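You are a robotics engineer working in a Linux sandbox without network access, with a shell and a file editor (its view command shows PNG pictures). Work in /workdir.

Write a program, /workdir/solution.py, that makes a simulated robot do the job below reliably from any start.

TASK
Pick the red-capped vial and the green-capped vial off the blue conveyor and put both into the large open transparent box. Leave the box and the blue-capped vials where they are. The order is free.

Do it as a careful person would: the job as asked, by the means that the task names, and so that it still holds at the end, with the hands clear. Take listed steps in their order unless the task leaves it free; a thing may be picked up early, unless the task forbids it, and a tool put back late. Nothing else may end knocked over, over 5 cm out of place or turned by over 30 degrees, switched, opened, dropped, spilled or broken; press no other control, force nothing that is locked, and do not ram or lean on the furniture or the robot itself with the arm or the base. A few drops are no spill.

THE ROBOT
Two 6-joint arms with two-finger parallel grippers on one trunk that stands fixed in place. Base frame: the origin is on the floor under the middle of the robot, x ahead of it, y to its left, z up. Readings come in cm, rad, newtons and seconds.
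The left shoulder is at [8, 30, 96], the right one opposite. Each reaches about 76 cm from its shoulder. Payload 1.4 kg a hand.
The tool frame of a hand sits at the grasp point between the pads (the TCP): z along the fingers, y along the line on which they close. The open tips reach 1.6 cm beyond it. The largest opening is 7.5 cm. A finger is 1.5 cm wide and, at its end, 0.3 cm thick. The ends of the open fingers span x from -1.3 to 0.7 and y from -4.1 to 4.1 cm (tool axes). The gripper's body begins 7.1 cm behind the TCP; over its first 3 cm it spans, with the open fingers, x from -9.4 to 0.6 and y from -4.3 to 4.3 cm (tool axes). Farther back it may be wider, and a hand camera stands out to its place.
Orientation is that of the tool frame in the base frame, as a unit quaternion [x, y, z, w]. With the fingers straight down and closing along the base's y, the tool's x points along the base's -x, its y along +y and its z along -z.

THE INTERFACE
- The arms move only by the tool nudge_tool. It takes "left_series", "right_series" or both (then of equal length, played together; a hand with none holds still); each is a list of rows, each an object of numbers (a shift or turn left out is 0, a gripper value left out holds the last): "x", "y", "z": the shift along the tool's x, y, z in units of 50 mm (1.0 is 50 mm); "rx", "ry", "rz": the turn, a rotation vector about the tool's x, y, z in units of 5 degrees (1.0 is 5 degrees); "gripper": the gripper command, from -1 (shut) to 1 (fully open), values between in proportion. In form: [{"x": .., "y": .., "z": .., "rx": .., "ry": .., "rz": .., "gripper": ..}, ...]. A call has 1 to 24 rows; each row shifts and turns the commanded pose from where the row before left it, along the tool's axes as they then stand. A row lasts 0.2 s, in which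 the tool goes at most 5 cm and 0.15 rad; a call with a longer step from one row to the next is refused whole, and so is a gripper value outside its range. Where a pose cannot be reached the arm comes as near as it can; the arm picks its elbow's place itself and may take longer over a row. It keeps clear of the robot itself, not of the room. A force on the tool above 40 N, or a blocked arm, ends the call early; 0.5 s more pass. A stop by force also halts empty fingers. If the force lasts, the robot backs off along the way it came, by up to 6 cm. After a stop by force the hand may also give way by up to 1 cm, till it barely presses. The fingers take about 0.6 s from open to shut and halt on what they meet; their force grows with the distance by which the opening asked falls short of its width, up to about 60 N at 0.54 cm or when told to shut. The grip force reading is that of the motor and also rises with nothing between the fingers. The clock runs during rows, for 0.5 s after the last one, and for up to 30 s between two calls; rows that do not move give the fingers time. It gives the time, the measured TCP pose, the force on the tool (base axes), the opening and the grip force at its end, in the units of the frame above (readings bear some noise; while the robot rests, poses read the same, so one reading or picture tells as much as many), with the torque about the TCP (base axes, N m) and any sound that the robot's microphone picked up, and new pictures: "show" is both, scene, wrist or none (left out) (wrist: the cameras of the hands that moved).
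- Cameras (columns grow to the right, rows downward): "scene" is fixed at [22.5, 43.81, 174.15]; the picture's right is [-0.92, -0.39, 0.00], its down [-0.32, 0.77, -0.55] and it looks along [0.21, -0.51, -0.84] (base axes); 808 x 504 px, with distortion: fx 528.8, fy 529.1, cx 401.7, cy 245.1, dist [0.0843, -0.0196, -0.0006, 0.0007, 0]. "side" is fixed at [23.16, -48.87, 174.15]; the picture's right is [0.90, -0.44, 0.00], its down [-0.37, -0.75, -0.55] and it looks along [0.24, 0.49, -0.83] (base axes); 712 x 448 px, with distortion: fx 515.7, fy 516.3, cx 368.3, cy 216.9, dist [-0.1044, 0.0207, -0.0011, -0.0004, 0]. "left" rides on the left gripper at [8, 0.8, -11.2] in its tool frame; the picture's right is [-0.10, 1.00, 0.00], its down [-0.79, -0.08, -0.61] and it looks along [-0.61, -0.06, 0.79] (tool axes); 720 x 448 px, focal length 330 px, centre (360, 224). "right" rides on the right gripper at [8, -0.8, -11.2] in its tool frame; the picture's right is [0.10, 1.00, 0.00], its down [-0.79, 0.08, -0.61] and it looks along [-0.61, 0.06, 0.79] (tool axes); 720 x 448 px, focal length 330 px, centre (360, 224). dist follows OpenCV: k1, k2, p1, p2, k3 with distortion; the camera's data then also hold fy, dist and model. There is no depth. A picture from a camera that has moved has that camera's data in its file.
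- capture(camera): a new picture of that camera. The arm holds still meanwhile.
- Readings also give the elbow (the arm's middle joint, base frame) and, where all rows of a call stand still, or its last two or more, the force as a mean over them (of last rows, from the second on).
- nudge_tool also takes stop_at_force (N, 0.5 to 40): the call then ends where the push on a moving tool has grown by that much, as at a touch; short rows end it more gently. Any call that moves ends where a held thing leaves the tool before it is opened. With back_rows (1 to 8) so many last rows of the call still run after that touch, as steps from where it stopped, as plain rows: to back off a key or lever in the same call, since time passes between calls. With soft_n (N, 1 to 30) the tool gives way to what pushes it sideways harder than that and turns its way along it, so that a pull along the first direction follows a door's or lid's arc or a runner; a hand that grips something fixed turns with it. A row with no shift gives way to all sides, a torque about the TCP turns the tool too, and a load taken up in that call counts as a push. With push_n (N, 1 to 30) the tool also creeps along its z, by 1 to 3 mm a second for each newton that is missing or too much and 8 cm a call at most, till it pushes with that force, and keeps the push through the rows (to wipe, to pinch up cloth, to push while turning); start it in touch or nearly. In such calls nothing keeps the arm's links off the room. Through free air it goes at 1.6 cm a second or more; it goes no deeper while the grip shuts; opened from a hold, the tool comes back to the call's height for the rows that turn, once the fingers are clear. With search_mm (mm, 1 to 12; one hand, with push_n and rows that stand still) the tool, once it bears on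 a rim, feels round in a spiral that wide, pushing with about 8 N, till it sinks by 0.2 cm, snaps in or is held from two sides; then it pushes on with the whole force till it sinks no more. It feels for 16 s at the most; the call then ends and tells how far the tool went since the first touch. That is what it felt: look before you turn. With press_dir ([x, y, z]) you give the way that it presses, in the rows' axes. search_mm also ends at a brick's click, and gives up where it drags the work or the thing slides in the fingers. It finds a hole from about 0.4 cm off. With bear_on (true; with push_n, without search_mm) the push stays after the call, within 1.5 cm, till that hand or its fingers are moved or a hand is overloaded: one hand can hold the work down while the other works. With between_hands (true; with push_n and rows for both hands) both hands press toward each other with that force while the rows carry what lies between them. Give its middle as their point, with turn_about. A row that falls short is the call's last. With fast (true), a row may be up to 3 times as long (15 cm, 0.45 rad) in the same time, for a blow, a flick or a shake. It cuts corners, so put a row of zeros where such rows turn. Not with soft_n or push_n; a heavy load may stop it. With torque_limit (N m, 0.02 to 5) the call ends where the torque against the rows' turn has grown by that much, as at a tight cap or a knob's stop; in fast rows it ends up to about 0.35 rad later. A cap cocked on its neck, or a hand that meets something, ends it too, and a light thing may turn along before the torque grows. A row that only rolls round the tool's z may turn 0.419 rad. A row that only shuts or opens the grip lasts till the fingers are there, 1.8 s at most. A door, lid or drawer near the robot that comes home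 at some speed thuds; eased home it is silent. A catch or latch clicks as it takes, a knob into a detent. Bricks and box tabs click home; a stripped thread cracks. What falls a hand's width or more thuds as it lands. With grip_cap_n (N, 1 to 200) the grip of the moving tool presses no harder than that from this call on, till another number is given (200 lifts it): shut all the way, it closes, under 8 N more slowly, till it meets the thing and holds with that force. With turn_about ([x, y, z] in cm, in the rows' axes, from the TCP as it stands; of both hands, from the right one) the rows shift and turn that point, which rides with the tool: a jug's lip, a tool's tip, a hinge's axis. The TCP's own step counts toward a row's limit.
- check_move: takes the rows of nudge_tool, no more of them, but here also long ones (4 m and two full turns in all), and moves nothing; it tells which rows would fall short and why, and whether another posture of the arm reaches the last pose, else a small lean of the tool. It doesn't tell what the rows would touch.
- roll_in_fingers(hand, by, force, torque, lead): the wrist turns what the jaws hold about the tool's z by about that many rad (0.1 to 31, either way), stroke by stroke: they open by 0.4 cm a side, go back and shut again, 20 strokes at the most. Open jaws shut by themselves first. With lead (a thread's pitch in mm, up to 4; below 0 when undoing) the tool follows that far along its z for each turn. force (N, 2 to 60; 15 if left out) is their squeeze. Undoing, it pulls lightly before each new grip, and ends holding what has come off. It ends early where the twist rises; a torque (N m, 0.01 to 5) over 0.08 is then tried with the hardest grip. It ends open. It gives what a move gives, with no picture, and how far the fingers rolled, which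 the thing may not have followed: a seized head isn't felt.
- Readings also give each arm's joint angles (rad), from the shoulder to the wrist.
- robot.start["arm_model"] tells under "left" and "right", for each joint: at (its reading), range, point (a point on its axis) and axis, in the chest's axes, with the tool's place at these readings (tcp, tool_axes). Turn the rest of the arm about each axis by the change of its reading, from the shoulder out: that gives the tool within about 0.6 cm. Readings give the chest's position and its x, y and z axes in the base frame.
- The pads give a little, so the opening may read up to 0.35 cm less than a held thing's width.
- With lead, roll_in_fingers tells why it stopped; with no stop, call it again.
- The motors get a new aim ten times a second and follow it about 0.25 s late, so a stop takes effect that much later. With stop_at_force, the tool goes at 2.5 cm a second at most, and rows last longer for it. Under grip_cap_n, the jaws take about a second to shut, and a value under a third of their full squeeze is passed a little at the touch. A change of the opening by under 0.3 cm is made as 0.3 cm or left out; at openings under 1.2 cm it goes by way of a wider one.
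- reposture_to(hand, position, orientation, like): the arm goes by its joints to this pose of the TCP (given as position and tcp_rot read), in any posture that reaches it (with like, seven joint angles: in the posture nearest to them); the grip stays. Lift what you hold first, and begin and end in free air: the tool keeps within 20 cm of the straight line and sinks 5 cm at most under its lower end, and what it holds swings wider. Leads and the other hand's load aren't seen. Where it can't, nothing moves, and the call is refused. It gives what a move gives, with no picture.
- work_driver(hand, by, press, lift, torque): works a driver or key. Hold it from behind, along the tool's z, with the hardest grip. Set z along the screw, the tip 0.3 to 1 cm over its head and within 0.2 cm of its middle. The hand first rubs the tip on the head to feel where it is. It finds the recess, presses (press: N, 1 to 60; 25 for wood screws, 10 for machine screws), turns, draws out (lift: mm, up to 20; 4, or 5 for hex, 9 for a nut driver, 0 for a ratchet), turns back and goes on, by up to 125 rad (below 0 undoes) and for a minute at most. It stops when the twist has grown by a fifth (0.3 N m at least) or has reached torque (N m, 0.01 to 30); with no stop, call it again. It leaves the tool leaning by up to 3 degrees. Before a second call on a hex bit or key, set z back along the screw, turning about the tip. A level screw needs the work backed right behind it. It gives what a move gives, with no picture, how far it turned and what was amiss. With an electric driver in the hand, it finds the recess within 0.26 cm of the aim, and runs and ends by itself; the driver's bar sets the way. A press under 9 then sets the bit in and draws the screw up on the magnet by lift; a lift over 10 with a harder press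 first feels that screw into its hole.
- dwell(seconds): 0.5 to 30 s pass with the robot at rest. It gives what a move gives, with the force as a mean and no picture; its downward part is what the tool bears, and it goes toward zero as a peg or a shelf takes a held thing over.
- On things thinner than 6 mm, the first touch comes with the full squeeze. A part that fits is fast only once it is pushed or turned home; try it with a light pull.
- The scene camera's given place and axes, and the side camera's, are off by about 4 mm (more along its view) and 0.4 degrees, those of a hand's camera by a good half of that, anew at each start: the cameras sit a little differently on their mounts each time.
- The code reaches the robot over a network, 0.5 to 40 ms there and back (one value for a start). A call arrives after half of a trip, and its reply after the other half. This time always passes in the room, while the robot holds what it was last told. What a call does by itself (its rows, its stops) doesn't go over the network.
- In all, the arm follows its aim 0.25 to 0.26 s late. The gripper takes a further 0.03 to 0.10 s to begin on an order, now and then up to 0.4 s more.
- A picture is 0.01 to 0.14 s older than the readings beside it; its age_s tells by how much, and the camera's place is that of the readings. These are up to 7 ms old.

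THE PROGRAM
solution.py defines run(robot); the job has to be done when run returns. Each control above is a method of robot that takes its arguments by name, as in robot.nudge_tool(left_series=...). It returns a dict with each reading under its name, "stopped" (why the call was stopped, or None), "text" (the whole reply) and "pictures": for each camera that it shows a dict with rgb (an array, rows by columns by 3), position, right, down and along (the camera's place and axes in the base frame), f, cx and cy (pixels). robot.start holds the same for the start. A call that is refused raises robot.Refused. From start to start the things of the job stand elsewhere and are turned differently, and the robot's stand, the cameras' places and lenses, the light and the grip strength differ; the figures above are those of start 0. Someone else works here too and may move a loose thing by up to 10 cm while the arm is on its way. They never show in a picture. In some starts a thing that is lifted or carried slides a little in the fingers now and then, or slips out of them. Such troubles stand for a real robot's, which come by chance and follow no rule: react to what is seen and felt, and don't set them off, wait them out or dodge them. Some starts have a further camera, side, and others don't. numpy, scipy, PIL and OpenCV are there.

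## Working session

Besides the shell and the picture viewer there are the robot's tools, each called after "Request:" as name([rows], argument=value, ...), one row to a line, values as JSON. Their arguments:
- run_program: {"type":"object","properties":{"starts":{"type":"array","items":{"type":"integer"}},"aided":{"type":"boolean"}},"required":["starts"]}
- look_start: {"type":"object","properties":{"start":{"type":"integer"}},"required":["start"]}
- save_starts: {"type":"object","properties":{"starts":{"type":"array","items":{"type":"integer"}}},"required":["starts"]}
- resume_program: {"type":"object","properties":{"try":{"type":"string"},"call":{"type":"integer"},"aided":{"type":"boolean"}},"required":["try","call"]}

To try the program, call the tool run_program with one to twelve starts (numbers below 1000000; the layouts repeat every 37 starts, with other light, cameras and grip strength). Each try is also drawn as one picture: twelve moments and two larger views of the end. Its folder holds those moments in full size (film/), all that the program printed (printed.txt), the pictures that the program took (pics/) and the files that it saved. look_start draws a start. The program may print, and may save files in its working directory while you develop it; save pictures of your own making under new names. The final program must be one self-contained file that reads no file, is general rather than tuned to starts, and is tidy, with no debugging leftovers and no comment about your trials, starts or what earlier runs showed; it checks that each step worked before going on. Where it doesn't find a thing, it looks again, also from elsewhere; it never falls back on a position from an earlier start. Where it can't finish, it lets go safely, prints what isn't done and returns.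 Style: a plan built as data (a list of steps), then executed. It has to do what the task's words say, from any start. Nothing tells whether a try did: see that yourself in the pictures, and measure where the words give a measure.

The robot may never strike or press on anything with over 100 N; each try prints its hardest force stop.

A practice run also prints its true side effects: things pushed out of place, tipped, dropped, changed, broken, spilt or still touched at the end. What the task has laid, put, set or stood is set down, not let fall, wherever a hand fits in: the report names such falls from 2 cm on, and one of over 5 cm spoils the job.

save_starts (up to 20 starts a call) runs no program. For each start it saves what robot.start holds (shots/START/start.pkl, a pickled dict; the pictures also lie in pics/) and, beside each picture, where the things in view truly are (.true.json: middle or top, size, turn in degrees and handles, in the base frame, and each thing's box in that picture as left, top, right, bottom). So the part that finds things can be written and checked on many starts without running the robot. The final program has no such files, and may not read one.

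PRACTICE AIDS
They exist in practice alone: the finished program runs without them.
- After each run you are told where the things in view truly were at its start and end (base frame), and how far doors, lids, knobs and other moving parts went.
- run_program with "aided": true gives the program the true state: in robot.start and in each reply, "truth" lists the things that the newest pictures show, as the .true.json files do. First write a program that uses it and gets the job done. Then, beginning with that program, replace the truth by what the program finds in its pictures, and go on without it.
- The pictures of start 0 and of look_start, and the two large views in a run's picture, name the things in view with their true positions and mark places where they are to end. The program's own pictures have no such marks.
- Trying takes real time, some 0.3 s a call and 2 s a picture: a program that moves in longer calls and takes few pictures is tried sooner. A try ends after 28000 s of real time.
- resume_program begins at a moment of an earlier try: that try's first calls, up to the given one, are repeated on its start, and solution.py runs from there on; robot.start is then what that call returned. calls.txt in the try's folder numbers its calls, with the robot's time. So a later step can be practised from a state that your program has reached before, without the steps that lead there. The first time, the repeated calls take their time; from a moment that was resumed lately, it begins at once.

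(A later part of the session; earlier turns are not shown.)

Request:
run_program(starts=[75,38,58,112,132,149,169,89], aided=true)

```text
start 75: the program ran to its end; ended at 185 s after 127 calls; force stops 0; side effects: none; picture: runs/014_start75/film.png
truly, at the start (base frame, cm): red-capped vial middle [61.9, 2.3, 91.4], turned 147.0 degrees; transparent box top [67.0, -10.0, 89.8], turned 132.0 degrees; green-capped vial middle [72.1, -19.8, 91.2], turned 45.0 degrees; blue-capped vial middle [63.7, 11.7, 91.4], turned -10.0 degrees; blue-capped vial middle [67.9, 14.6, 91.4], turned -109.0 degrees; transparent box middle [67.0, -10.0, 92.3], turned 132.0 degrees; flip-off cap middle [72.1, -19.8, 93.1], turned 45.0 degrees; blue-capped vial middle [67.5, 10.0, 91.4], turned 130.0 degrees; blue-capped vial middle [70.7, 12.7, 91.4], turned -13.0 degrees; blue-capped vial middle [68.8, 6.7, 91.4], turned 64.0 degrees; blue-capped vial middle [73.4, 10.8, 91.4], turned 179.0 degrees; blue-capped vial middle [71.8, 4.5, 91.4], turned -64.0 degrees; blue-capped vial middle [74.8, 7.8, 91.4], turned -147.0 degrees; blue-capped vial middle [70.9, -1.2, 91.4], turned -149.0 degrees; blue-capped vial middle [73.9, -3.1, 91.4], turned -36.0 degrees; box of nitrile gloves middle [60.8, -67.9, 89.3], turned 45.0 degrees
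truly, at the end (base frame, cm): red-capped vial middle [67.3, -7.2, 91.8], turned 142.0 degrees; transparent box top [66.9, -9.8, 89.8], turned 132.0 degrees; green-capped vial middle [70.8, -10.7, 91.6], turned 29.0 degrees; blue-capped vial middle [63.7, 11.7, 91.4], turned -10.0 degrees; blue-capped vial middle [67.9, 14.6, 91.4], turned -109.0 degrees; blue-capped vial middle [67.5, 10.0, 91.4], turned 130.0 degrees; transparent box middle [66.9, -9.8, 92.3], turned 132.0 degrees; blue-capped vial middle [70.7, 12.7, 91.4], turned -13.0 degrees; flip-off cap middle [70.8, -10.7, 93.5], turned 29.0 degrees; blue-capped vial middle [68.8, 6.7, 91.4], turned 64.0 degrees; blue-capped vial middle [73.4, 10.8, 91.4], turned 179.0 degrees; blue-capped vial middle [71.8, 4.5, 91.4], turned -64.0 degrees; blue-capped vial middle [74.8, 7.8, 91.4], turned -147.0 degrees; blue-capped vial middle [70.9, -1.2, 91.4], turned -149.0 degrees; blue-capped vial middle [73.9, -3.1, 91.4], turned -36.0 degrees; blue-capped vial middle [76.6, -5.5, 91.4], turned 105.0 degrees
Both vials are in the box.

start 38: the program ran to its end; ended at 180 s after 126 calls; force stops 0; side effects: none; picture: runs/014_start38/film.png
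truly, at the start (base frame, cm): red-capped vial middle [61.9, 2.3, 91.4], turned 147.0 degrees; transparent box top [67.0, -10.0, 89.8], turned 132.0 degrees; green-capped vial middle [72.1, -19.8, 91.2], turned 45.0 degrees; blue-capped vial middle [63.7, 11.7, 91.4], turned -10.0 degrees; blue-capped vial middle [67.9, 14.6, 91.4], turned -109.0 degrees; transparent box middle [67.0, -10.0, 92.3], turned 132.0 degrees; flip-off cap middle [72.1, -19.8, 93.1], turned 45.0 degrees; blue-capped vial middle [67.5, 10.0, 91.4], turned 130.0 degrees; blue-capped vial middle [70.7, 12.7, 91.4], turned -13.0 degrees; blue-capped vial middle [68.8, 6.7, 91.4], turned 64.0 degrees; blue-capped vial middle [73.4, 10.8, 91.4], turned 179.0 degrees; blue-capped vial middle [71.8, 4.5, 91.4], turned -64.0 degrees; blue-capped vial middle [74.8, 7.8, 91.4], turned -147.0 degrees; blue-capped vial middle [70.9, -1.2, 91.4], turned -149.0 degrees; box of nitrile gloves middle [60.8, -67.9, 89.3], turned 45.0 degrees; blue-capped vial middle [73.9, -3.1, 91.4], turned -36.0 degrees
truly, at the end (base frame, cm): red-capped vial middle [69.4, -9.3, 91.8], turned 155.0 degrees; transparent box top [66.9, -9.7, 89.8], turned 132.0 degrees; green-capped vial middle [66.5, -6.7, 91.6], turned 43.0 degrees; blue-capped vial middle [63.7, 11.7, 91.4], turned -10.0 degrees; blue-capped vial middle [67.9, 14.6, 91.4], turned -109.0 degrees; blue-capped vial middle [67.5, 10.0, 91.4], turned 130.0 degrees; transparent box middle [66.9, -9.7, 92.3], turned 132.0 degrees; blue-capped vial middle [70.7, 12.7, 91.4], turned -13.0 degrees; flip-off cap middle [66.5, -6.7, 93.5], turned 43.0 degrees; blue-capped vial middle [68.8, 6.7, 91.4], turned 64.0 degrees; blue-capped vial middle [73.4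, 10.8, 91.4], turned 179.0 degrees; blue-capped vial middle [71.8, 4.5, 91.4], turned -64.0 degrees; blue-capped vial middle [74.8, 7.8, 91.4], turned -147.0 degrees; blue-capped vial middle [70.9, -1.2, 91.4], turned -149.0 degrees; blue-capped vial middle [73.9, -3.1, 91.4], turned -36.0 degrees
Both vials are in the box.

start 58: the program ran to its end; ended at 179 s after 121 calls; force stops 0; side effects: none; picture: runs/014_start58/film.png
truly, at the start (base frame, cm): red-capped vial middle [56.4, 3.7, 91.4], turned 101.0 degrees; transparent box top [65.0, -11.2, 89.8], turned -38.0 degrees; green-capped vial middle [72.1, -19.8, 91.2], turned 45.0 degrees; blue-capped vial middle [63.7, 11.7, 91.4], turned -10.0 degrees; transparent box middle [65.0, -11.2, 92.3], turned -38.0 degrees; blue-capped vial middle [67.9, 14.6, 91.4], turned -109.0 degrees; flip-off cap middle [72.1, -19.8, 93.1], turned 45.0 degrees; blue-capped vial middle [67.5, 10.0, 91.4], turned 130.0 degrees; blue-capped vial middle [70.7, 12.7, 91.4], turned -13.0 degrees; blue-capped vial middle [68.8, 6.7, 91.4], turned 64.0 degrees; blue-capped vial middle [73.4, 10.8, 91.4], turned 179.0 degrees; blue-capped vial middle [71.8, 4.5, 91.4], turned -64.0 degrees; blue-capped vial middle [74.8, 7.8, 91.4], turned -147.0 degrees; blue-capped vial middle [70.9, -1.2, 91.4], turned -149.0 degrees; box of nitrile gloves middle [60.8, -67.9, 89.3], turned 45.0 degrees; blue-capped vial middle [73.9, -3.1, 91.4], turned -36.0 degrees
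truly, at the end (base frame, cm): red-capped vial middle [69.2, -12.2, 91.8], turned 93.0 degrees; transparent box top [65.0, -11.2, 89.8], turned -38.0 degrees; green-capped vial middle [65.7, -9.5, 91.6], turned 66.0 degrees; blue-capped vial middle [63.7, 11.7, 91.4], turned -10.0 degrees; transparent box middle [65.0, -11.2, 92.3], turned -38.0 degrees; blue-capped vial middle [67.9, 14.6, 91.4], turned -109.0 degrees; flip-off cap middle [65.7, -9.5, 93.5], turned 66.0 degrees; blue-capped vial middle [67.5, 10.0, 91.4], turned 130.0 degrees; blue-capped vial middle [70.7, 12.7, 91.4], turned -13.0 degrees; blue-capped vial middle [68.8, 6.7, 91.4], turned 64.0 degrees; blue-capped vial middle [73.4, 10.8, 91.4], turned 179.0 degrees; blue-capped vial middle [71.8, 4.5, 91.4], turned -64.0 degrees; blue-capped vial middle [74.8, 7.8, 91.4], turned -147.0 degrees; blue-capped vial middle [70.9, -1.2, 91.4], turned -149.0 degrees; blue-capped vial middle [73.9, -3.1, 91.4], turned -36.0 degrees; blue-capped vial middle [76.6, -5.5, 91.4], turned 105.0 degrees
Both vials are in the box.

start 112: the program ran to its end; ended at 251 s after 187 calls; force stops 0; side effects: none; picture: runs/014_start112/film.png
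truly, at the start (base frame, cm): red-capped vial middle [61.9, 2.3, 91.4], turned 147.0 degrees; transparent box top [67.0, -10.0, 89.8], turned 132.0 degrees; green-capped vial middle [72.1, -19.8, 91.2], turned 45.0 degrees; blue-capped vial middle [63.7, 11.7, 91.4], turned -10.0 degrees; blue-capped vial middle [67.9, 14.6, 91.4], turned -109.0 degrees; transparent box middle [67.0, -10.0, 92.3], turned 132.0 degrees; flip-off cap middle [72.1, -19.8, 93.1], turned 45.0 degrees; blue-capped vial middle [67.5, 10.0, 91.4], turned 130.0 degrees; blue-capped vial middle [70.7, 12.7, 91.4], turned -13.0 degrees; blue-capped vial middle [68.8, 6.7, 91.4], turned 64.0 degrees; blue-capped vial middle [73.4, 10.8, 91.4], turned 179.0 degrees; blue-capped vial middle [71.8, 4.5, 91.4], turned -64.0 degrees; blue-capped vial middle [74.8, 7.8, 91.4], turned -147.0 degrees; blue-capped vial middle [70.9, -1.2, 91.4], turned -149.0 degrees; box of nitrile gloves middle [60.8, -67.9, 89.3], turned 45.0 degrees; blue-capped vial middle [73.9, -3.1, 91.4], turned -36.0 degrees
truly, at the end (base frame, cm): red-capped vial middle [67.2, -6.5, 91.8], turned 153.0 degrees; transparent box top [66.3, -8.9, 89.8], turned 130.0 degrees; green-capped vial middle [68.6, -10.0, 91.6], turned 36.0 degrees; blue-capped vial middle [63.7, 11.7, 91.4], turned -10.0 degrees; blue-capped vial middle [67.9, 14.6, 91.4], turned -109.0 degrees; blue-capped vial middle [67.5, 10.0, 91.4], turned 130.0 degrees; transparent box middle [66.3, -8.9, 92.3], turned 130.0 degrees; blue-capped vial middle [70.7, 12.7, 91.4], turned -13.0 degrees; flip-off cap middle [68.6, -10.0, 93.5], turned 36.0 degrees; blue-capped vial middle [68.8, 6.7, 91.4], turned 64.0 degrees; blue-capped vial middle [73.4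, 10.8, 91.4], turned 179.0 degrees; blue-capped vial middle [71.8, 4.5, 91.4], turned -64.0 degrees; blue-capped vial middle [74.8, 7.8, 91.4], turned -147.0 degrees; blue-capped vial middle [70.9, -1.2, 91.4], turned -149.0 degrees; blue-capped vial middle [73.9, -3.1, 91.4], turned -36.0 degrees
Setback: the fingers did not get round the green vial.
Both vials are in the box.

start 132: the program ran to its end; ended at 185 s after 127 calls; force stops 0; side effects: none; picture: runs/014_start132/film.png
truly, at the start (base frame, cm): red-capped vial middle [56.4, 3.7, 91.4], turned 101.0 degrees; transparent box top [65.0, -11.2, 89.8], turned -38.0 degrees; green-capped vial middle [72.1, -19.8, 91.2], turned 45.0 degrees; blue-capped vial middle [63.7, 11.7, 91.4], turned -10.0 degrees; transparent box middle [65.0, -11.2, 92.3], turned -38.0 degrees; blue-capped vial middle [67.9, 14.6, 91.4], turned -109.0 degrees; flip-off cap middle [72.1, -19.8, 93.1], turned 45.0 degrees; blue-capped vial middle [67.5, 10.0, 91.4], turned 130.0 degrees; blue-capped vial middle [70.7, 12.7, 91.4], turned -13.0 degrees; blue-capped vial middle [68.8, 6.7, 91.4], turned 64.0 degrees; blue-capped vial middle [73.4, 10.8, 91.4], turned 179.0 degrees; blue-capped vial middle [71.8, 4.5, 91.4], turned -64.0 degrees; blue-capped vial middle [74.8, 7.8, 91.4], turned -147.0 degrees; blue-capped vial middle [70.9, -1.2, 91.4], turned -149.0 degrees; box of nitrile gloves middle [60.8, -67.9, 89.3], turned 45.0 degrees; blue-capped vial middle [73.9, -3.1, 91.4], turned -36.0 degrees
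truly, at the end (base frame, cm): red-capped vial middle [64.6, -9.5, 91.8], turned 86.0 degrees; transparent box top [65.0, -11.0, 89.8], turned -37.0 degrees; green-capped vial middle [66.9, -12.9, 91.6], turned 97.0 degrees; blue-capped vial middle [63.7, 11.7, 91.4], turned -10.0 degrees; blue-capped vial middle [67.9, 14.6, 91.4], turned -109.0 degrees; flip-off cap middle [66.9, -12.9, 93.5], turned 97.0 degrees; transparent box middle [65.0, -11.0, 92.3], turned -37.0 degrees; blue-capped vial middle [67.5, 10.0, 91.4], turned 130.0 degrees; blue-capped vial middle [70.7, 12.7, 91.4], turned -13.0 degrees; blue-capped vial middle [68.8, 6.7, 91.4], turned 64.0 degrees; blue-capped vial middle [73.4, 10.8, 91.4], turned 179.0 degrees; blue-capped vial middle [71.8, 4.5, 91.4], turned -64.0 degrees; blue-capped vial middle [74.8, 7.8, 91.4], turned -147.0 degrees; blue-capped vial middle [70.9, -1.2, 91.4], turned -149.0 degrees
Both vials are in the box.

start 149: the program ran to its end; ended at 181 s after 132 calls; force stops 0; side effects: none; picture: runs/014_start149/film.png
truly, at the start (base frame, cm): red-capped vial middle [61.9, 2.3, 91.4], turned 147.0 degrees; transparent box top [67.0, -10.0, 89.8], turned 132.0 degrees; green-capped vial middle [72.1, -19.8, 91.2], turned 45.0 degrees; blue-capped vial middle [63.7, 11.7, 91.4], turned -10.0 degrees; blue-capped vial middle [67.9, 14.6, 91.4], turned -109.0 degrees; transparent box middle [67.0, -10.0, 92.3], turned 132.0 degrees; flip-off cap middle [72.1, -19.8, 93.1], turned 45.0 degrees; blue-capped vial middle [67.5, 10.0, 91.4], turned 130.0 degrees; blue-capped vial middle [70.7, 12.7, 91.4], turned -13.0 degrees; blue-capped vial middle [68.8, 6.7, 91.4], turned 64.0 degrees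; blue-capped vial middle [73.4, 10.8, 91.4], turned 179.0 degrees; blue-capped vial middle [71.8, 4.5, 91.4], turned -64.0 degrees; blue-capped vial middle [74.8, 7.8, 91.4], turned -147.0 degrees; blue-capped vial middle [70.9, -1.2, 91.4], turned -149.0 degrees; box of nitrile gloves middle [60.8, -67.9, 89.3], turned 45.0 degrees; blue-capped vial middle [73.9, -3.1, 91.4], turned -36.0 degrees
truly, at the end (base frame, cm): red-capped vial middle [66.8, -8.6, 91.8], turned 155.0 degrees; transparent box top [67.0, -10.0, 89.8], turned 132.0 degrees; green-capped vial middle [71.2, -11.3, 91.6], turned 36.0 degrees; blue-capped vial middle [63.7, 11.7, 91.4], turned -10.0 degrees; blue-capped vial middle [67.9, 14.6, 91.4], turned -109.0 degrees; blue-capped vial middle [67.5, 10.0, 91.4], turned 130.0 degrees; transparent box middle [67.0, -10.0, 92.3], turned 132.0 degrees; blue-capped vial middle [70.7, 12.7, 91.4], turned -13.0 degrees; flip-off cap middle [71.2, -11.3, 93.5], turned 36.0 degrees; blue-capped vial middle [68.8, 6.7, 91.4], turned 64.0 degrees; blue-capped vial middle [73.4, 10.8, 91.4], turned 179.0 degrees; blue-capped vial middle [71.8, 4.5, 91.4], turned -64.0 degrees; blue-capped vial middle [74.8, 7.8, 91.4], turned -147.0 degrees; blue-capped vial middle [70.9, -1.2, 91.4], turned -149.0 degrees; blue-capped vial middle [73.9, -3.1, 91.4], turned -36.0 degrees
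Both vials are in the box.

start 169: the program ran to its end; ended at 250 s after 172 calls; force stops 0; side effects: none; picture: runs/014_start169/film.png
truly, at the start (base frame, cm): red-capped vial middle [56.4, 3.7, 91.4], turned 101.0 degrees; transparent box top [65.0, -11.2, 89.8], turned -38.0 degrees; green-capped vial middle [72.1, -19.8, 91.2], turned 45.0 degrees; blue-capped vial middle [63.7, 11.7, 91.4], turned -10.0 degrees; transparent box middle [65.0, -11.2, 92.3], turned -38.0 degrees; blue-capped vial middle [67.9, 14.6, 91.4], turned -109.0 degrees; blue-capped vial middle [67.5, 10.0, 91.4], turned 130.0 degrees; flip-off cap middle [72.1, -19.8, 93.1], turned 45.0 degrees; blue-capped vial middle [70.7, 12.7, 91.4], turned -13.0 degrees; blue-capped vial middle [68.8, 6.7, 91.4], turned 64.0 degrees; blue-capped vial middle [73.4, 10.8, 91.4], turned 179.0 degrees; blue-capped vial middle [71.8, 4.5, 91.4], turned -64.0 degrees; blue-capped vial middle [74.8, 7.8, 91.4], turned -147.0 degrees; blue-capped vial middle [70.9, -1.2, 91.4], turned -149.0 degrees; box of nitrile gloves middle [60.8, -67.9, 89.3], turned 45.0 degrees; blue-capped vial middle [73.9, -3.1, 91.4], turned -36.0 degrees
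truly, at the end (base frame, cm): red-capped vial middle [64.4, -9.7, 91.8], turned 84.0 degrees; transparent box top [64.3, -10.7, 89.8], turned -39.0 degrees; green-capped vial middle [78.3, -15.4, 90.3], turned 43.0 degrees; blue-capped vial middle [63.7, 11.7, 91.4], turned -10.0 degrees; blue-capped vial middle [67.9, 14.6, 91.4], turned -109.0 degrees; blue-capped vial middle [67.5, 10.0, 91.4], turned 130.0 degrees; transparent box middle [64.3, -10.7, 92.3], turned -39.0 degrees; blue-capped vial middle [70.7, 12.7, 91.4], turned -13.0 degrees; blue-capped vial middle [68.8, 6.7, 91.4], turned 64.0 degrees; blue-capped vial middle [73.4, 10.8, 91.4], turned 179.0 degrees; blue-capped vial middle [71.8, 4.5, 91.4], turned -64.0 degrees; blue-capped vial middle [74.8, 7.8, 91.4], turned -147.0 degrees; box of nitrile gloves middle [60.8, -67.9, 89.3], turned 45.0 degrees; blue-capped vial middle [70.9, -1.2, 91.4], turned -149.0 degrees; flip-off cap middle [79.6, -16.8, 90.3], turned 43.0 degrees
Setback: the right hand was stopped: stopped in row 1 (right hand): the held thing left the tool; the commanded pose is now the measured one.
Setback: the fingers did not close on the green vial alone.
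Setback: the green vial is not where it was.
Setback: a vial is still outside the box.
Setback: a vial is still outside the box.
Setback: a vial is still outside the box.
Setback: a vial is still outside the box.
Setback: a vial is still outside the box.
Not done: the green vial is not seen in the box.

start 89: the program ran to its end; ended at 186 s after 128 calls; force stops 0; side effects: none; picture: runs/014_start89/film.png
truly, at the start (base frame, cm): red-capped vial middle [65.2, 9.3, 91.4], turned 133.0 degrees; transparent box top [65.8, -2.8, 89.8], turned -47.0 degrees; green-capped vial middle [72.1, -12.7, 91.2], turned 45.0 degrees; blue-capped vial middle [63.7, 18.8, 91.4], turned -10.0 degrees; blue-capped vial middle [67.9, 21.7, 91.4], turned -109.0 degrees; blue-capped vial middle [67.5, 17.1, 91.4], turned 130.0 degrees; blue-capped vial middle [70.7, 19.8, 91.4], turned -13.0 degrees; blue-capped vial middle [68.8, 13.8, 91.4], turned 64.0 degrees; blue-capped vial middle [73.4, 17.9, 91.4], turned 179.0 degrees; flip-off cap middle [72.1, -12.7, 93.1], turned 45.0 degrees; blue-capped vial middle [71.8, 11.6, 91.4], turned -64.0 degrees; box of nitrile gloves middle [60.8, -60.8, 89.3], turned 45.0 degrees; transparent box middle [65.8, -2.8, 92.3], turned -47.0 degrees; blue-capped vial middle [74.8, 14.8, 91.4], turned -147.0 degrees; blue-capped vial middle [70.9, 5.9, 91.4], turned -149.0 degrees; blue-capped vial middle [75.2, 9.1, 91.4], turned 78.0 degrees
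truly, at the end (base frame, cm): red-capped vial middle [66.3, -1.8, 91.8], turned 103.0 degrees; transparent box top [65.8, -2.7, 89.8], turned -47.0 degrees; green-capped vial middle [69.1, -4.8, 91.6], turned 47.0 degrees; blue-capped vial middle [63.7, 18.8, 91.4], turned -10.0 degrees; blue-capped vial middle [67.9, 21.7, 91.4], turned -109.0 degrees; blue-capped vial middle [67.5, 17.1, 91.4], turned 130.0 degrees; blue-capped vial middle [70.7, 19.8, 91.4], turned -13.0 degrees; blue-capped vial middle [68.8, 13.8, 91.4], turned 64.0 degrees; blue-capped vial middle [73.4, 17.9, 91.4], turned 179.0 degrees; blue-capped vial middle [71.8, 11.6, 91.4], turned -64.0 degrees; transparent box middle [65.8, -2.7, 92.3], turned -47.0 degrees; blue-capped vial middle [74.8, 14.8, 91.4], turned -147.0 degrees; flip-off cap middle [69.1, -4.8, 93.5], turned 47.0 degrees; box of nitrile gloves middle [60.8, -60.8, 89.3], turned 45.0 degrees; blue-capped vial middle [70.9, 5.9, 91.4], turned -149.0 degrees; blue-capped vial middle [75.2, 9.1, 91.4], turned 78.0 degrees
Both vials are in the box.
```

```bash
cd /workdir && cut -c1-210 runs/014_start169/trace.txt | grep -v "vial red" | head -60; grep -h "stance" runs/014_*/trace.txt | awk '$NF>1'; sed -n '/^DESCEND.*green/,/^LIFT/p' runs/014_start112/trace.txt | cut -c1-200 | grep -v "vial red" | head -40
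```

```text
GET_CLEAR #0
SURVEY #0
   box True [ 65.14 -10.45] 142.0 scores [0.79, 0.65] d [0.14 0.75] -0.0 6.1s
   vial green [ 72.2  -19.1   93.02]  seen 1/2 true [72.1, -19.8, 91.2] tilt 0 d [0.1 0.7]
ORDER [('right', 'red'), ('right', 'green')] 10.2s
APPROACH #2 right red
   look #8 r at [ 54.67 -13.65 100.23] n=21 shift [ 0.87  0.69 -0.52] twist [-0.04  0.29 -0.13] sd [0.06 0.07 0.07] w 7.50 F [2.3, 1.4, 1.9] 0.9s
   box True [ 65.13 -10.45] 141.9 scores [0.68, 0.64, 0.79] d [0.13 0.75] -0.1 2.4s
   vial green [ 72.21 -19.1   93.02]  seen 1/3 true [72.1, -19.8, 91.2] tilt 0 d [0.11 0.7 ]
   look #15 r at [55.93  4.51 99.2 ] n=26 shift [ 0.67  1.   -0.34] twist [ 0.08  0.49 -0.23] sd [0.06 0.05 0.05] w 3.80 F [3.0, 2.1, 2.0] 0.7s
   box True [ 65.13 -10.45] 141.9 scores [0.87, 0.65, 0.24] d [0.13 0.75] -0.1 3.1s
   vial green [ 72.22 -19.11  93.02]  seen 1/3 true [72.1, -19.8, 91.2] tilt 0 d [0.12 0.69]
  stance [56.21  4.32 92.88] h34 t44 l0 o3.8 c -0.20
DESCEND #15 right red
   look #18 r at [56.13  4.67 97.4 ] n=17 shift [ 0.61  1.26 -0.41] twist [ 0.08  0.49 -0.37] sd [0.06 0.05 0.04] w 3.80 F [2.3, 2.3, 1.7] 0.7s
   look #20 r at [56.22  4.27 95.47] n=11 shift [ 0.63  1.25 -0.45] twist [ 0.03  0.6  -0.39] sd [0.06 0.06 0.04] w 3.80 F [6.1, 4.2, 1.8] 0.7s
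   look #22 r at [56.28  4.22 94.52] n=14 shift [ 0.6   1.2  -0.52] twist [ 0.14  0.71 -0.47] sd [0.07 0.05 0.05] w 3.80 F [5.3, 4.5, 1.5] 0.5s
   settle #26 ok [ 0.09  0.05 -0.17] z [1.03 0.78 0.4  0.17]
   look #27 r at [56.11  4.14 93.1 ] n=6 shift [ 0.55  1.14 -0.52] twist [ 0.24  0.74 -0.34] sd [0.08 0.07 0.05] w 3.80 F [3.6, 1.8, -0.6] 0.4s
   settle #27 ok [ 0.12  0.1  -0.25] z [0.25]
GRIP #27 right red
LIFT #28 right red
   look #31 r at [56.15  4.24 94.49] n=9 shift [ 0.58  1.17 -0.44] twist [ 0.22  0.63 -0.52] sd [0.09 0.07 0.06] w 1.45 F [0.4, 1.3, -0.5] 0.7s
   hold [-0.25  0.    0.39] [-0.7  -0.   -0.72] foot [56.53  4.52 90.84] [91.0, 94.8] 0 gf 14.7
   look #35 r at [ 56.06   4.16 100.91] n=27 shift [ 0.56  1.18 -0.32] twist [ 0.02  0.45 -0.34] sd [0.06 0.04 0.05] w 1.45 F [3.2, 0.3, 1.5] 0.5s
   hold [-0.27  0.    0.37] [-0.7  -0.   -0.72] foot [56.49  4.48 97.3 ] [97.3, 101.2] 1 gf 14.3
CARRY #35 right red
   look #39 r at [ 65.14  -9.57 100.66] n=22 shift [ 0.89  1.03 -0.27] twist [-0.09  0.37 -0.18] sd [0.04 0.05 0.04] w 1.45 F [-7.4, -2.3, -1.7] 0.5s
   box True [ 65.14 -10.45] 141.9 scores [0.75, 0.63, 0.49] d [0.14 0.75] -0.1 2.3s
   vial green [ 72.26 -19.02  93.04]  seen 1/3 true [72.1, -19.8, 91.2] tilt 0 d [0.16 0.78]
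   look #40 r at [ 65.15  -9.56 100.66] n=22 shift [ 0.89  1.05 -0.28] twist [-0.06  0.37 -0.17] sd [0.03 0.04 0.03] w 1.45 F [-6.6, -1.7, -2.2] 0.5s
   hold [-0.28  0.    0.36] [-0.7  -0.   -0.72] foot [65.78 -9.33 97.09] [97.2, 101.1] 3 gf 14.9
  stance [64.94 -9.49 93.47] h18 t44 l0 o2.8 c -0.14
LOWER #40 right red
   look #43 r at [65.07 -9.77 98.33] n=18 shift [ 0.98  0.81 -0.35] twist [0.18 0.36 0.04] sd [0.04 0.06 0.04] w 1.45 F [-6.7, -2.8, -2.3] 0.6s
   hold [-0.28  0.    0.36] [-0.7  -0.   -0.72] foot [65.53 -9.62 94.74] [94.9, 98.7] 1 gf 15.3
   look #45 r at [64.91 -9.61 96.47] n=9 shift [ 0.96  0.82 -0.38] twist [0.36 0.4  0.1 ] sd [0.06 0.06 0.06] w 1.45 F [3.6, 0.5, 1.2] 0.6s
   hold [-0.3   0.    0.34] [-0.7  -0.   -0.72] foot [65.27 -9.49 92.89] [93.0, 96.8] 2 gf 14.9
   look #47 r at [64.98 -9.47 94.51] n=9 shift [ 0.96  0.86 -0.41] twist [0.4  0.88 0.2 ] sd [0.06 0.06 0.06] w 1.45 F [7.3, 1.8, 1.0] 0.7s
   hold [-0.29  0.    0.35] [-0.7  -0.   -0.72] foot [65.32 -9.36 90.9 ] [91.0, 94.8] 2 gf 14.7
   settle #50 ok [-0.08 -0.02 -0.13] z [1.21 0.55 0.39 0.13]
RELEASE #50 right red
CHECK_PLACED #56 right red
   look #62 r at [ 53.73 -13.93 100.56] n=15 shift [ 0.88  0.86 -0.6 ] twist [-0.14  0.25 -0.27] sd [0.08 0.07 0.08] w 2.83 F [6.0, 2.2, 1.3] 0.7s
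   box True [ 65.11 -10.45] 142.2 scores [0.63, 0.65, 0.79] d [0.11 0.75] 0.2 2.2s
   vial green [ 72.27 -19.05  93.03]  seen 1/3 true [72.1, -19.8, 91.2] tilt 0 d [0.17 0.75]
APPROACH #62 right green
   look #66 r at [ 53.55 -14.28 100.86] n=15 shift [ 0.85  0.86 -0.59] twist [-0.21  0.22 -0.26] sd [0.07 0.06 0.07] w 2.83 F [-0.2, 0.6, -0.2] 0.5s
   box True [ 65.11 -10.44] 142.1 scores [0.61, 0.65, 0.81] d [0.11 0.76] 0.1 2.3s
   vial green [ 72.26 -19.06  93.06]  seen 1/3 true [72.1, -19.8, 91.2] tilt 0 d [0.16 0.74]
   look #72 r at [ 72.03 -19.11  99.81] n=13 shift [ 1.05  0.73 -0.37] twist [-0.24  0.35 -0.42] sd [0.13 0.07 0.07] w 2.83 F [3.5, 1.0, 1.3] 0.6s
   box True [ 65.06 -10.45] 141.7 scores [0.28, 0.8, 0.09] d [0.06 0.75] -0.3 2.2s
   vial green [ 72.33 -19.19  93.19]  seen 1/3 true [72.1, -19.8, 91.2] tilt 0 d [0.23 0.61]
  stance [ 71.85 -19.1   93.38] h-6 t48 l20 o2.9 c 14.50
DESCEND #72 right green
   look #75 r at [ 71.84 -19.32  98.49] n=11 shift [ 1.03  0.63 -0.28] twist [-0.03  0.41 -0.21] sd [0.1  0.07 0.06] w 2.83 F [3.3, -0.1, 0.9] 0.7s
   vial green [ 72.33 -19.19  93.19]  seen 0/1 true [72.1, -19.8, 91.2] tilt 0 d [0.23 0.61]
   vial green [ 72.26 -19.12  93.03]  seen 1/3 true [72.1, -19.8, 91.2] tilt 0 d [0.16 0.68]
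   look #80 r at [ 71.89 -19.    96.03] n=7 shift [ 1.16  0.69 -0.37] twist [-0.08  0.39 -0.43] sd [0.09 0.06 0.06] w 2.83 F [1.3, 0.8, 1.0] 0.5s
   vial green [ 72.22 -19.08  93.01]  seen 1/1 true [72.1, -19.8, 91.2] tilt 0 d [0.12 0.72]
  stance [ 72.45 -19.98  92.78] h31 t56 l0 o2.3 c 10.02
  stance [ 72.37 -19.68  92.58] h39 t56 l0 o2.9 c 2.50
  stance [ 72.44 -20.28  93.35] h-22 t48 l20 o3.8 c 18.39
  stance [ 71.37 -19.49  92.56] h39 t56 l0 o2.3 c 9.32
  stance [ 71.85 -19.1   93.38] h-6 t48 l20 o2.9 c 14.50
  stance [ 74.85 -17.17  92.91] h-4 t56 l20 o3.8 c 10.28
  stance [ 76.83 -17.87  93.05] h40 t64 l-20 o3.8 c 40.59
  stance [ 73.67 -21.88  93.07] h45 t56 l-10 o2.3 c 9.18
  stance [ 71.32 -19.9   93.25] h-6 t52 l20 o2.9 c 22.48
  stance [ 71.02 -19.3   93.03] h47 t60 l0 o3.8 c 23.30
  stance [65.93 -1.44 92.83] h-41 t56 l-0 o2.8 c 1.97
  stance [ 72.08 -13.09  92.87] h37 t56 l-10 o2.3 c 8.05
  stance [68.67 -5.07 93.26] h36 t56 l0 o2.8 c 1.50
DESCEND #79 right green
   look #83 r at [ 72.59 -19.91  97.02] n=9 shift [ 0.51 -0.15 -1.48] twist [-0.63  2.8  -0.92] sd [0.06 0.07 0.05] w 2.45 F [8.1, -0.2, 1.6] 0.7s
   vial green [ 72.76 -19.82  92.97]  seen 1/1 true [72.1, -19.8, 91.2] tilt 0 d [ 0.66 -0.02]
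   look #86 r at [ 72.3  -20.26  95.53] n=8 shift [ 0.43 -0.28 -1.4 ] twist [-0.76  2.92 -0.94] sd [0.06 0.08 0.05] w 2.45 F [6.9, 0.4, 1.9] 0.5s
   vial green [ 72.71 -19.84  92.97]  seen 1/1 true [72.1, -19.8, 91.2] tilt 0 d [ 0.61 -0.04]
   look #90 r at [ 72.42 -20.33  94.21] n=6 shift [ 0.45 -0.52 -1.39] twist [-0.69  2.92 -0.83] sd [0.06 0.1  0.05] w 2.45 F [8.4, 0.4, 0.9] 0.6s
   vial green [ 72.66 -19.8   92.98]  seen 1/1 true [72.1, -19.8, 91.2] tilt 0 d [ 0.56 -0.  ]
   settle #98 LEFT [-0.16 -0.01 -0.92] z [1.31 1.25 1.22 1.11 1.07 1.1  0.89 0.92]
   look #99 r at [ 72.5  -20.03  93.87] n=8 shift [ 0.5  -0.57 -1.26] twist [-0.55  2.68 -0.63] sd [0.06 0.07 0.07] w 2.45 F [-0.9, -0.7, 2.7] 0.8s
   vial green [ 72.65 -19.81  92.93]  seen 1/1 true [72.1, -19.8, 91.2] tilt 0 d [ 0.55 -0.01]
   settle #112 LEFT [ 0.45 -0.15  1.66] z [ 1.1   0.97  0.75  0.76  0.65  0.57  0.62  0.47  0.47 -1.77 -1.86 -1.75 -1.69 -1.66]
Setback: the fingers did not get round the green vial.
GET_CLEAR #112
SURVEY #115
   box True [66.95 -8.63] 129.7 scores [0.94, 1.0] d [0.65 0.27] -0.3 1.7s
   vial green [ 72.71 -19.51  92.98]  seen 1/2 true [71.9, -19.5, 91.2] tilt 0 d [ 0.81 -0.01]
ORDER [('right', 'green')] 1.0s
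APPROACH #117 right green
   look #121 r at [ 55.46 -13.23 101.54] n=15 shift [ 0.58 -0.64 -0.71] twist [ 0.02  2.88 -2.15] sd [0.11 0.12 0.13] w 2.45 F [-7.9, -2.9, -4.9] 0.8s
   box True [67.   -8.73] 129.7 scores [0.91, 1.0, 0.96] d [0.7  0.17] -0.3 2.5s
   vial green [ 72.7  -19.41  92.98]  seen 1/3 true [71.9, -19.5, 91.2] tilt 0 d [0.8  0.09]
   look #126 r at [ 72.21 -18.76 100.76] n=15 shift [ 0.55 -0.11 -1.29] twist [-0.68  2.73 -0.37] sd [0.05 0.09 0.06] w 2.83 F [-8.1, 0.2, -3.1] 0.9s
   box True [66.95 -8.64] 129.5 scores [0.94, 1.0, 0.39] d [0.65 0.26] -0.5 2.2s
   vial green [ 72.7  -19.37  93.01]  seen 1/3 true [71.9, -19.5, 91.2] tilt 0 d [0.8  0.13]
  stance [ 72.37 -19.68  92.58] h39 t56 l0 o2.9 c 2.50
DESCEND #126 right green
   look #130 r at [ 72.27 -19.74  97.74] n=11 shift [ 0.41 -0.12 -1.3 ] twist [-0.95  2.61 -0.44] sd [0.05 0.07 0.05] w 2.83 F [-9.3, -0.1, -1.4] 0.6s
   vial green [ 72.69 -19.42  93.  ]  seen 1/1 true [71.9, -19.5, 91.2] tilt 0 d [0.79 0.08]
   look #133 r at [ 72.4  -20.01  95.29] n=13 shift [ 0.43 -0.36 -1.34] twist [-0.8   2.61 -0.24] sd [0.05 0.08 0.05] w 2.83 F [0.7, 0.2, 0.1] 0.5s
   vial green [ 72.65 -19.42  92.96]  seen 1/1 true [71.9, -19.5, 91.2] tilt 0 d [0.75 0.08]
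   look #136 r at [ 72.36 -19.74  94.22] n=9 shift [ 0.45 -0.43 -1.34] twist [-0.74  2.55 -0.18] sd [0.05 0.07 0.04] w 2.83 F [4.7, 0.0, 0.8] 0.6s
   vial green [ 72.64 -19.43  92.96]  seen 1/1 true [71.9, -19.5, 91.2] tilt 0 d [0.74 0.07]
   settle #144 ok [-0.08  0.02  0.06] z [ 1.09  0.96  0.35 -0.73 -0.29  0.56  0.54 -0.06]
   look #145 r at [ 72.4  -19.81  92.48] n=9 shift [ 0.46 -0.49 -1.32] twist [-0.95  2.47 -0.12] sd [0.04 0.07 0.05] w 2.83 F [2.4, 0.3, 1.4] 0.6s
   vial green [ 72.66 -19.43  92.97]  seen 1/1 true [71.9, -19.5, 91.2] tilt 0 d [0.76 0.07]
   settle #145 ok [-0.06  0.08  0.05] z [-0.05]
GRIP #145 right green
LIFT #146 right green
```

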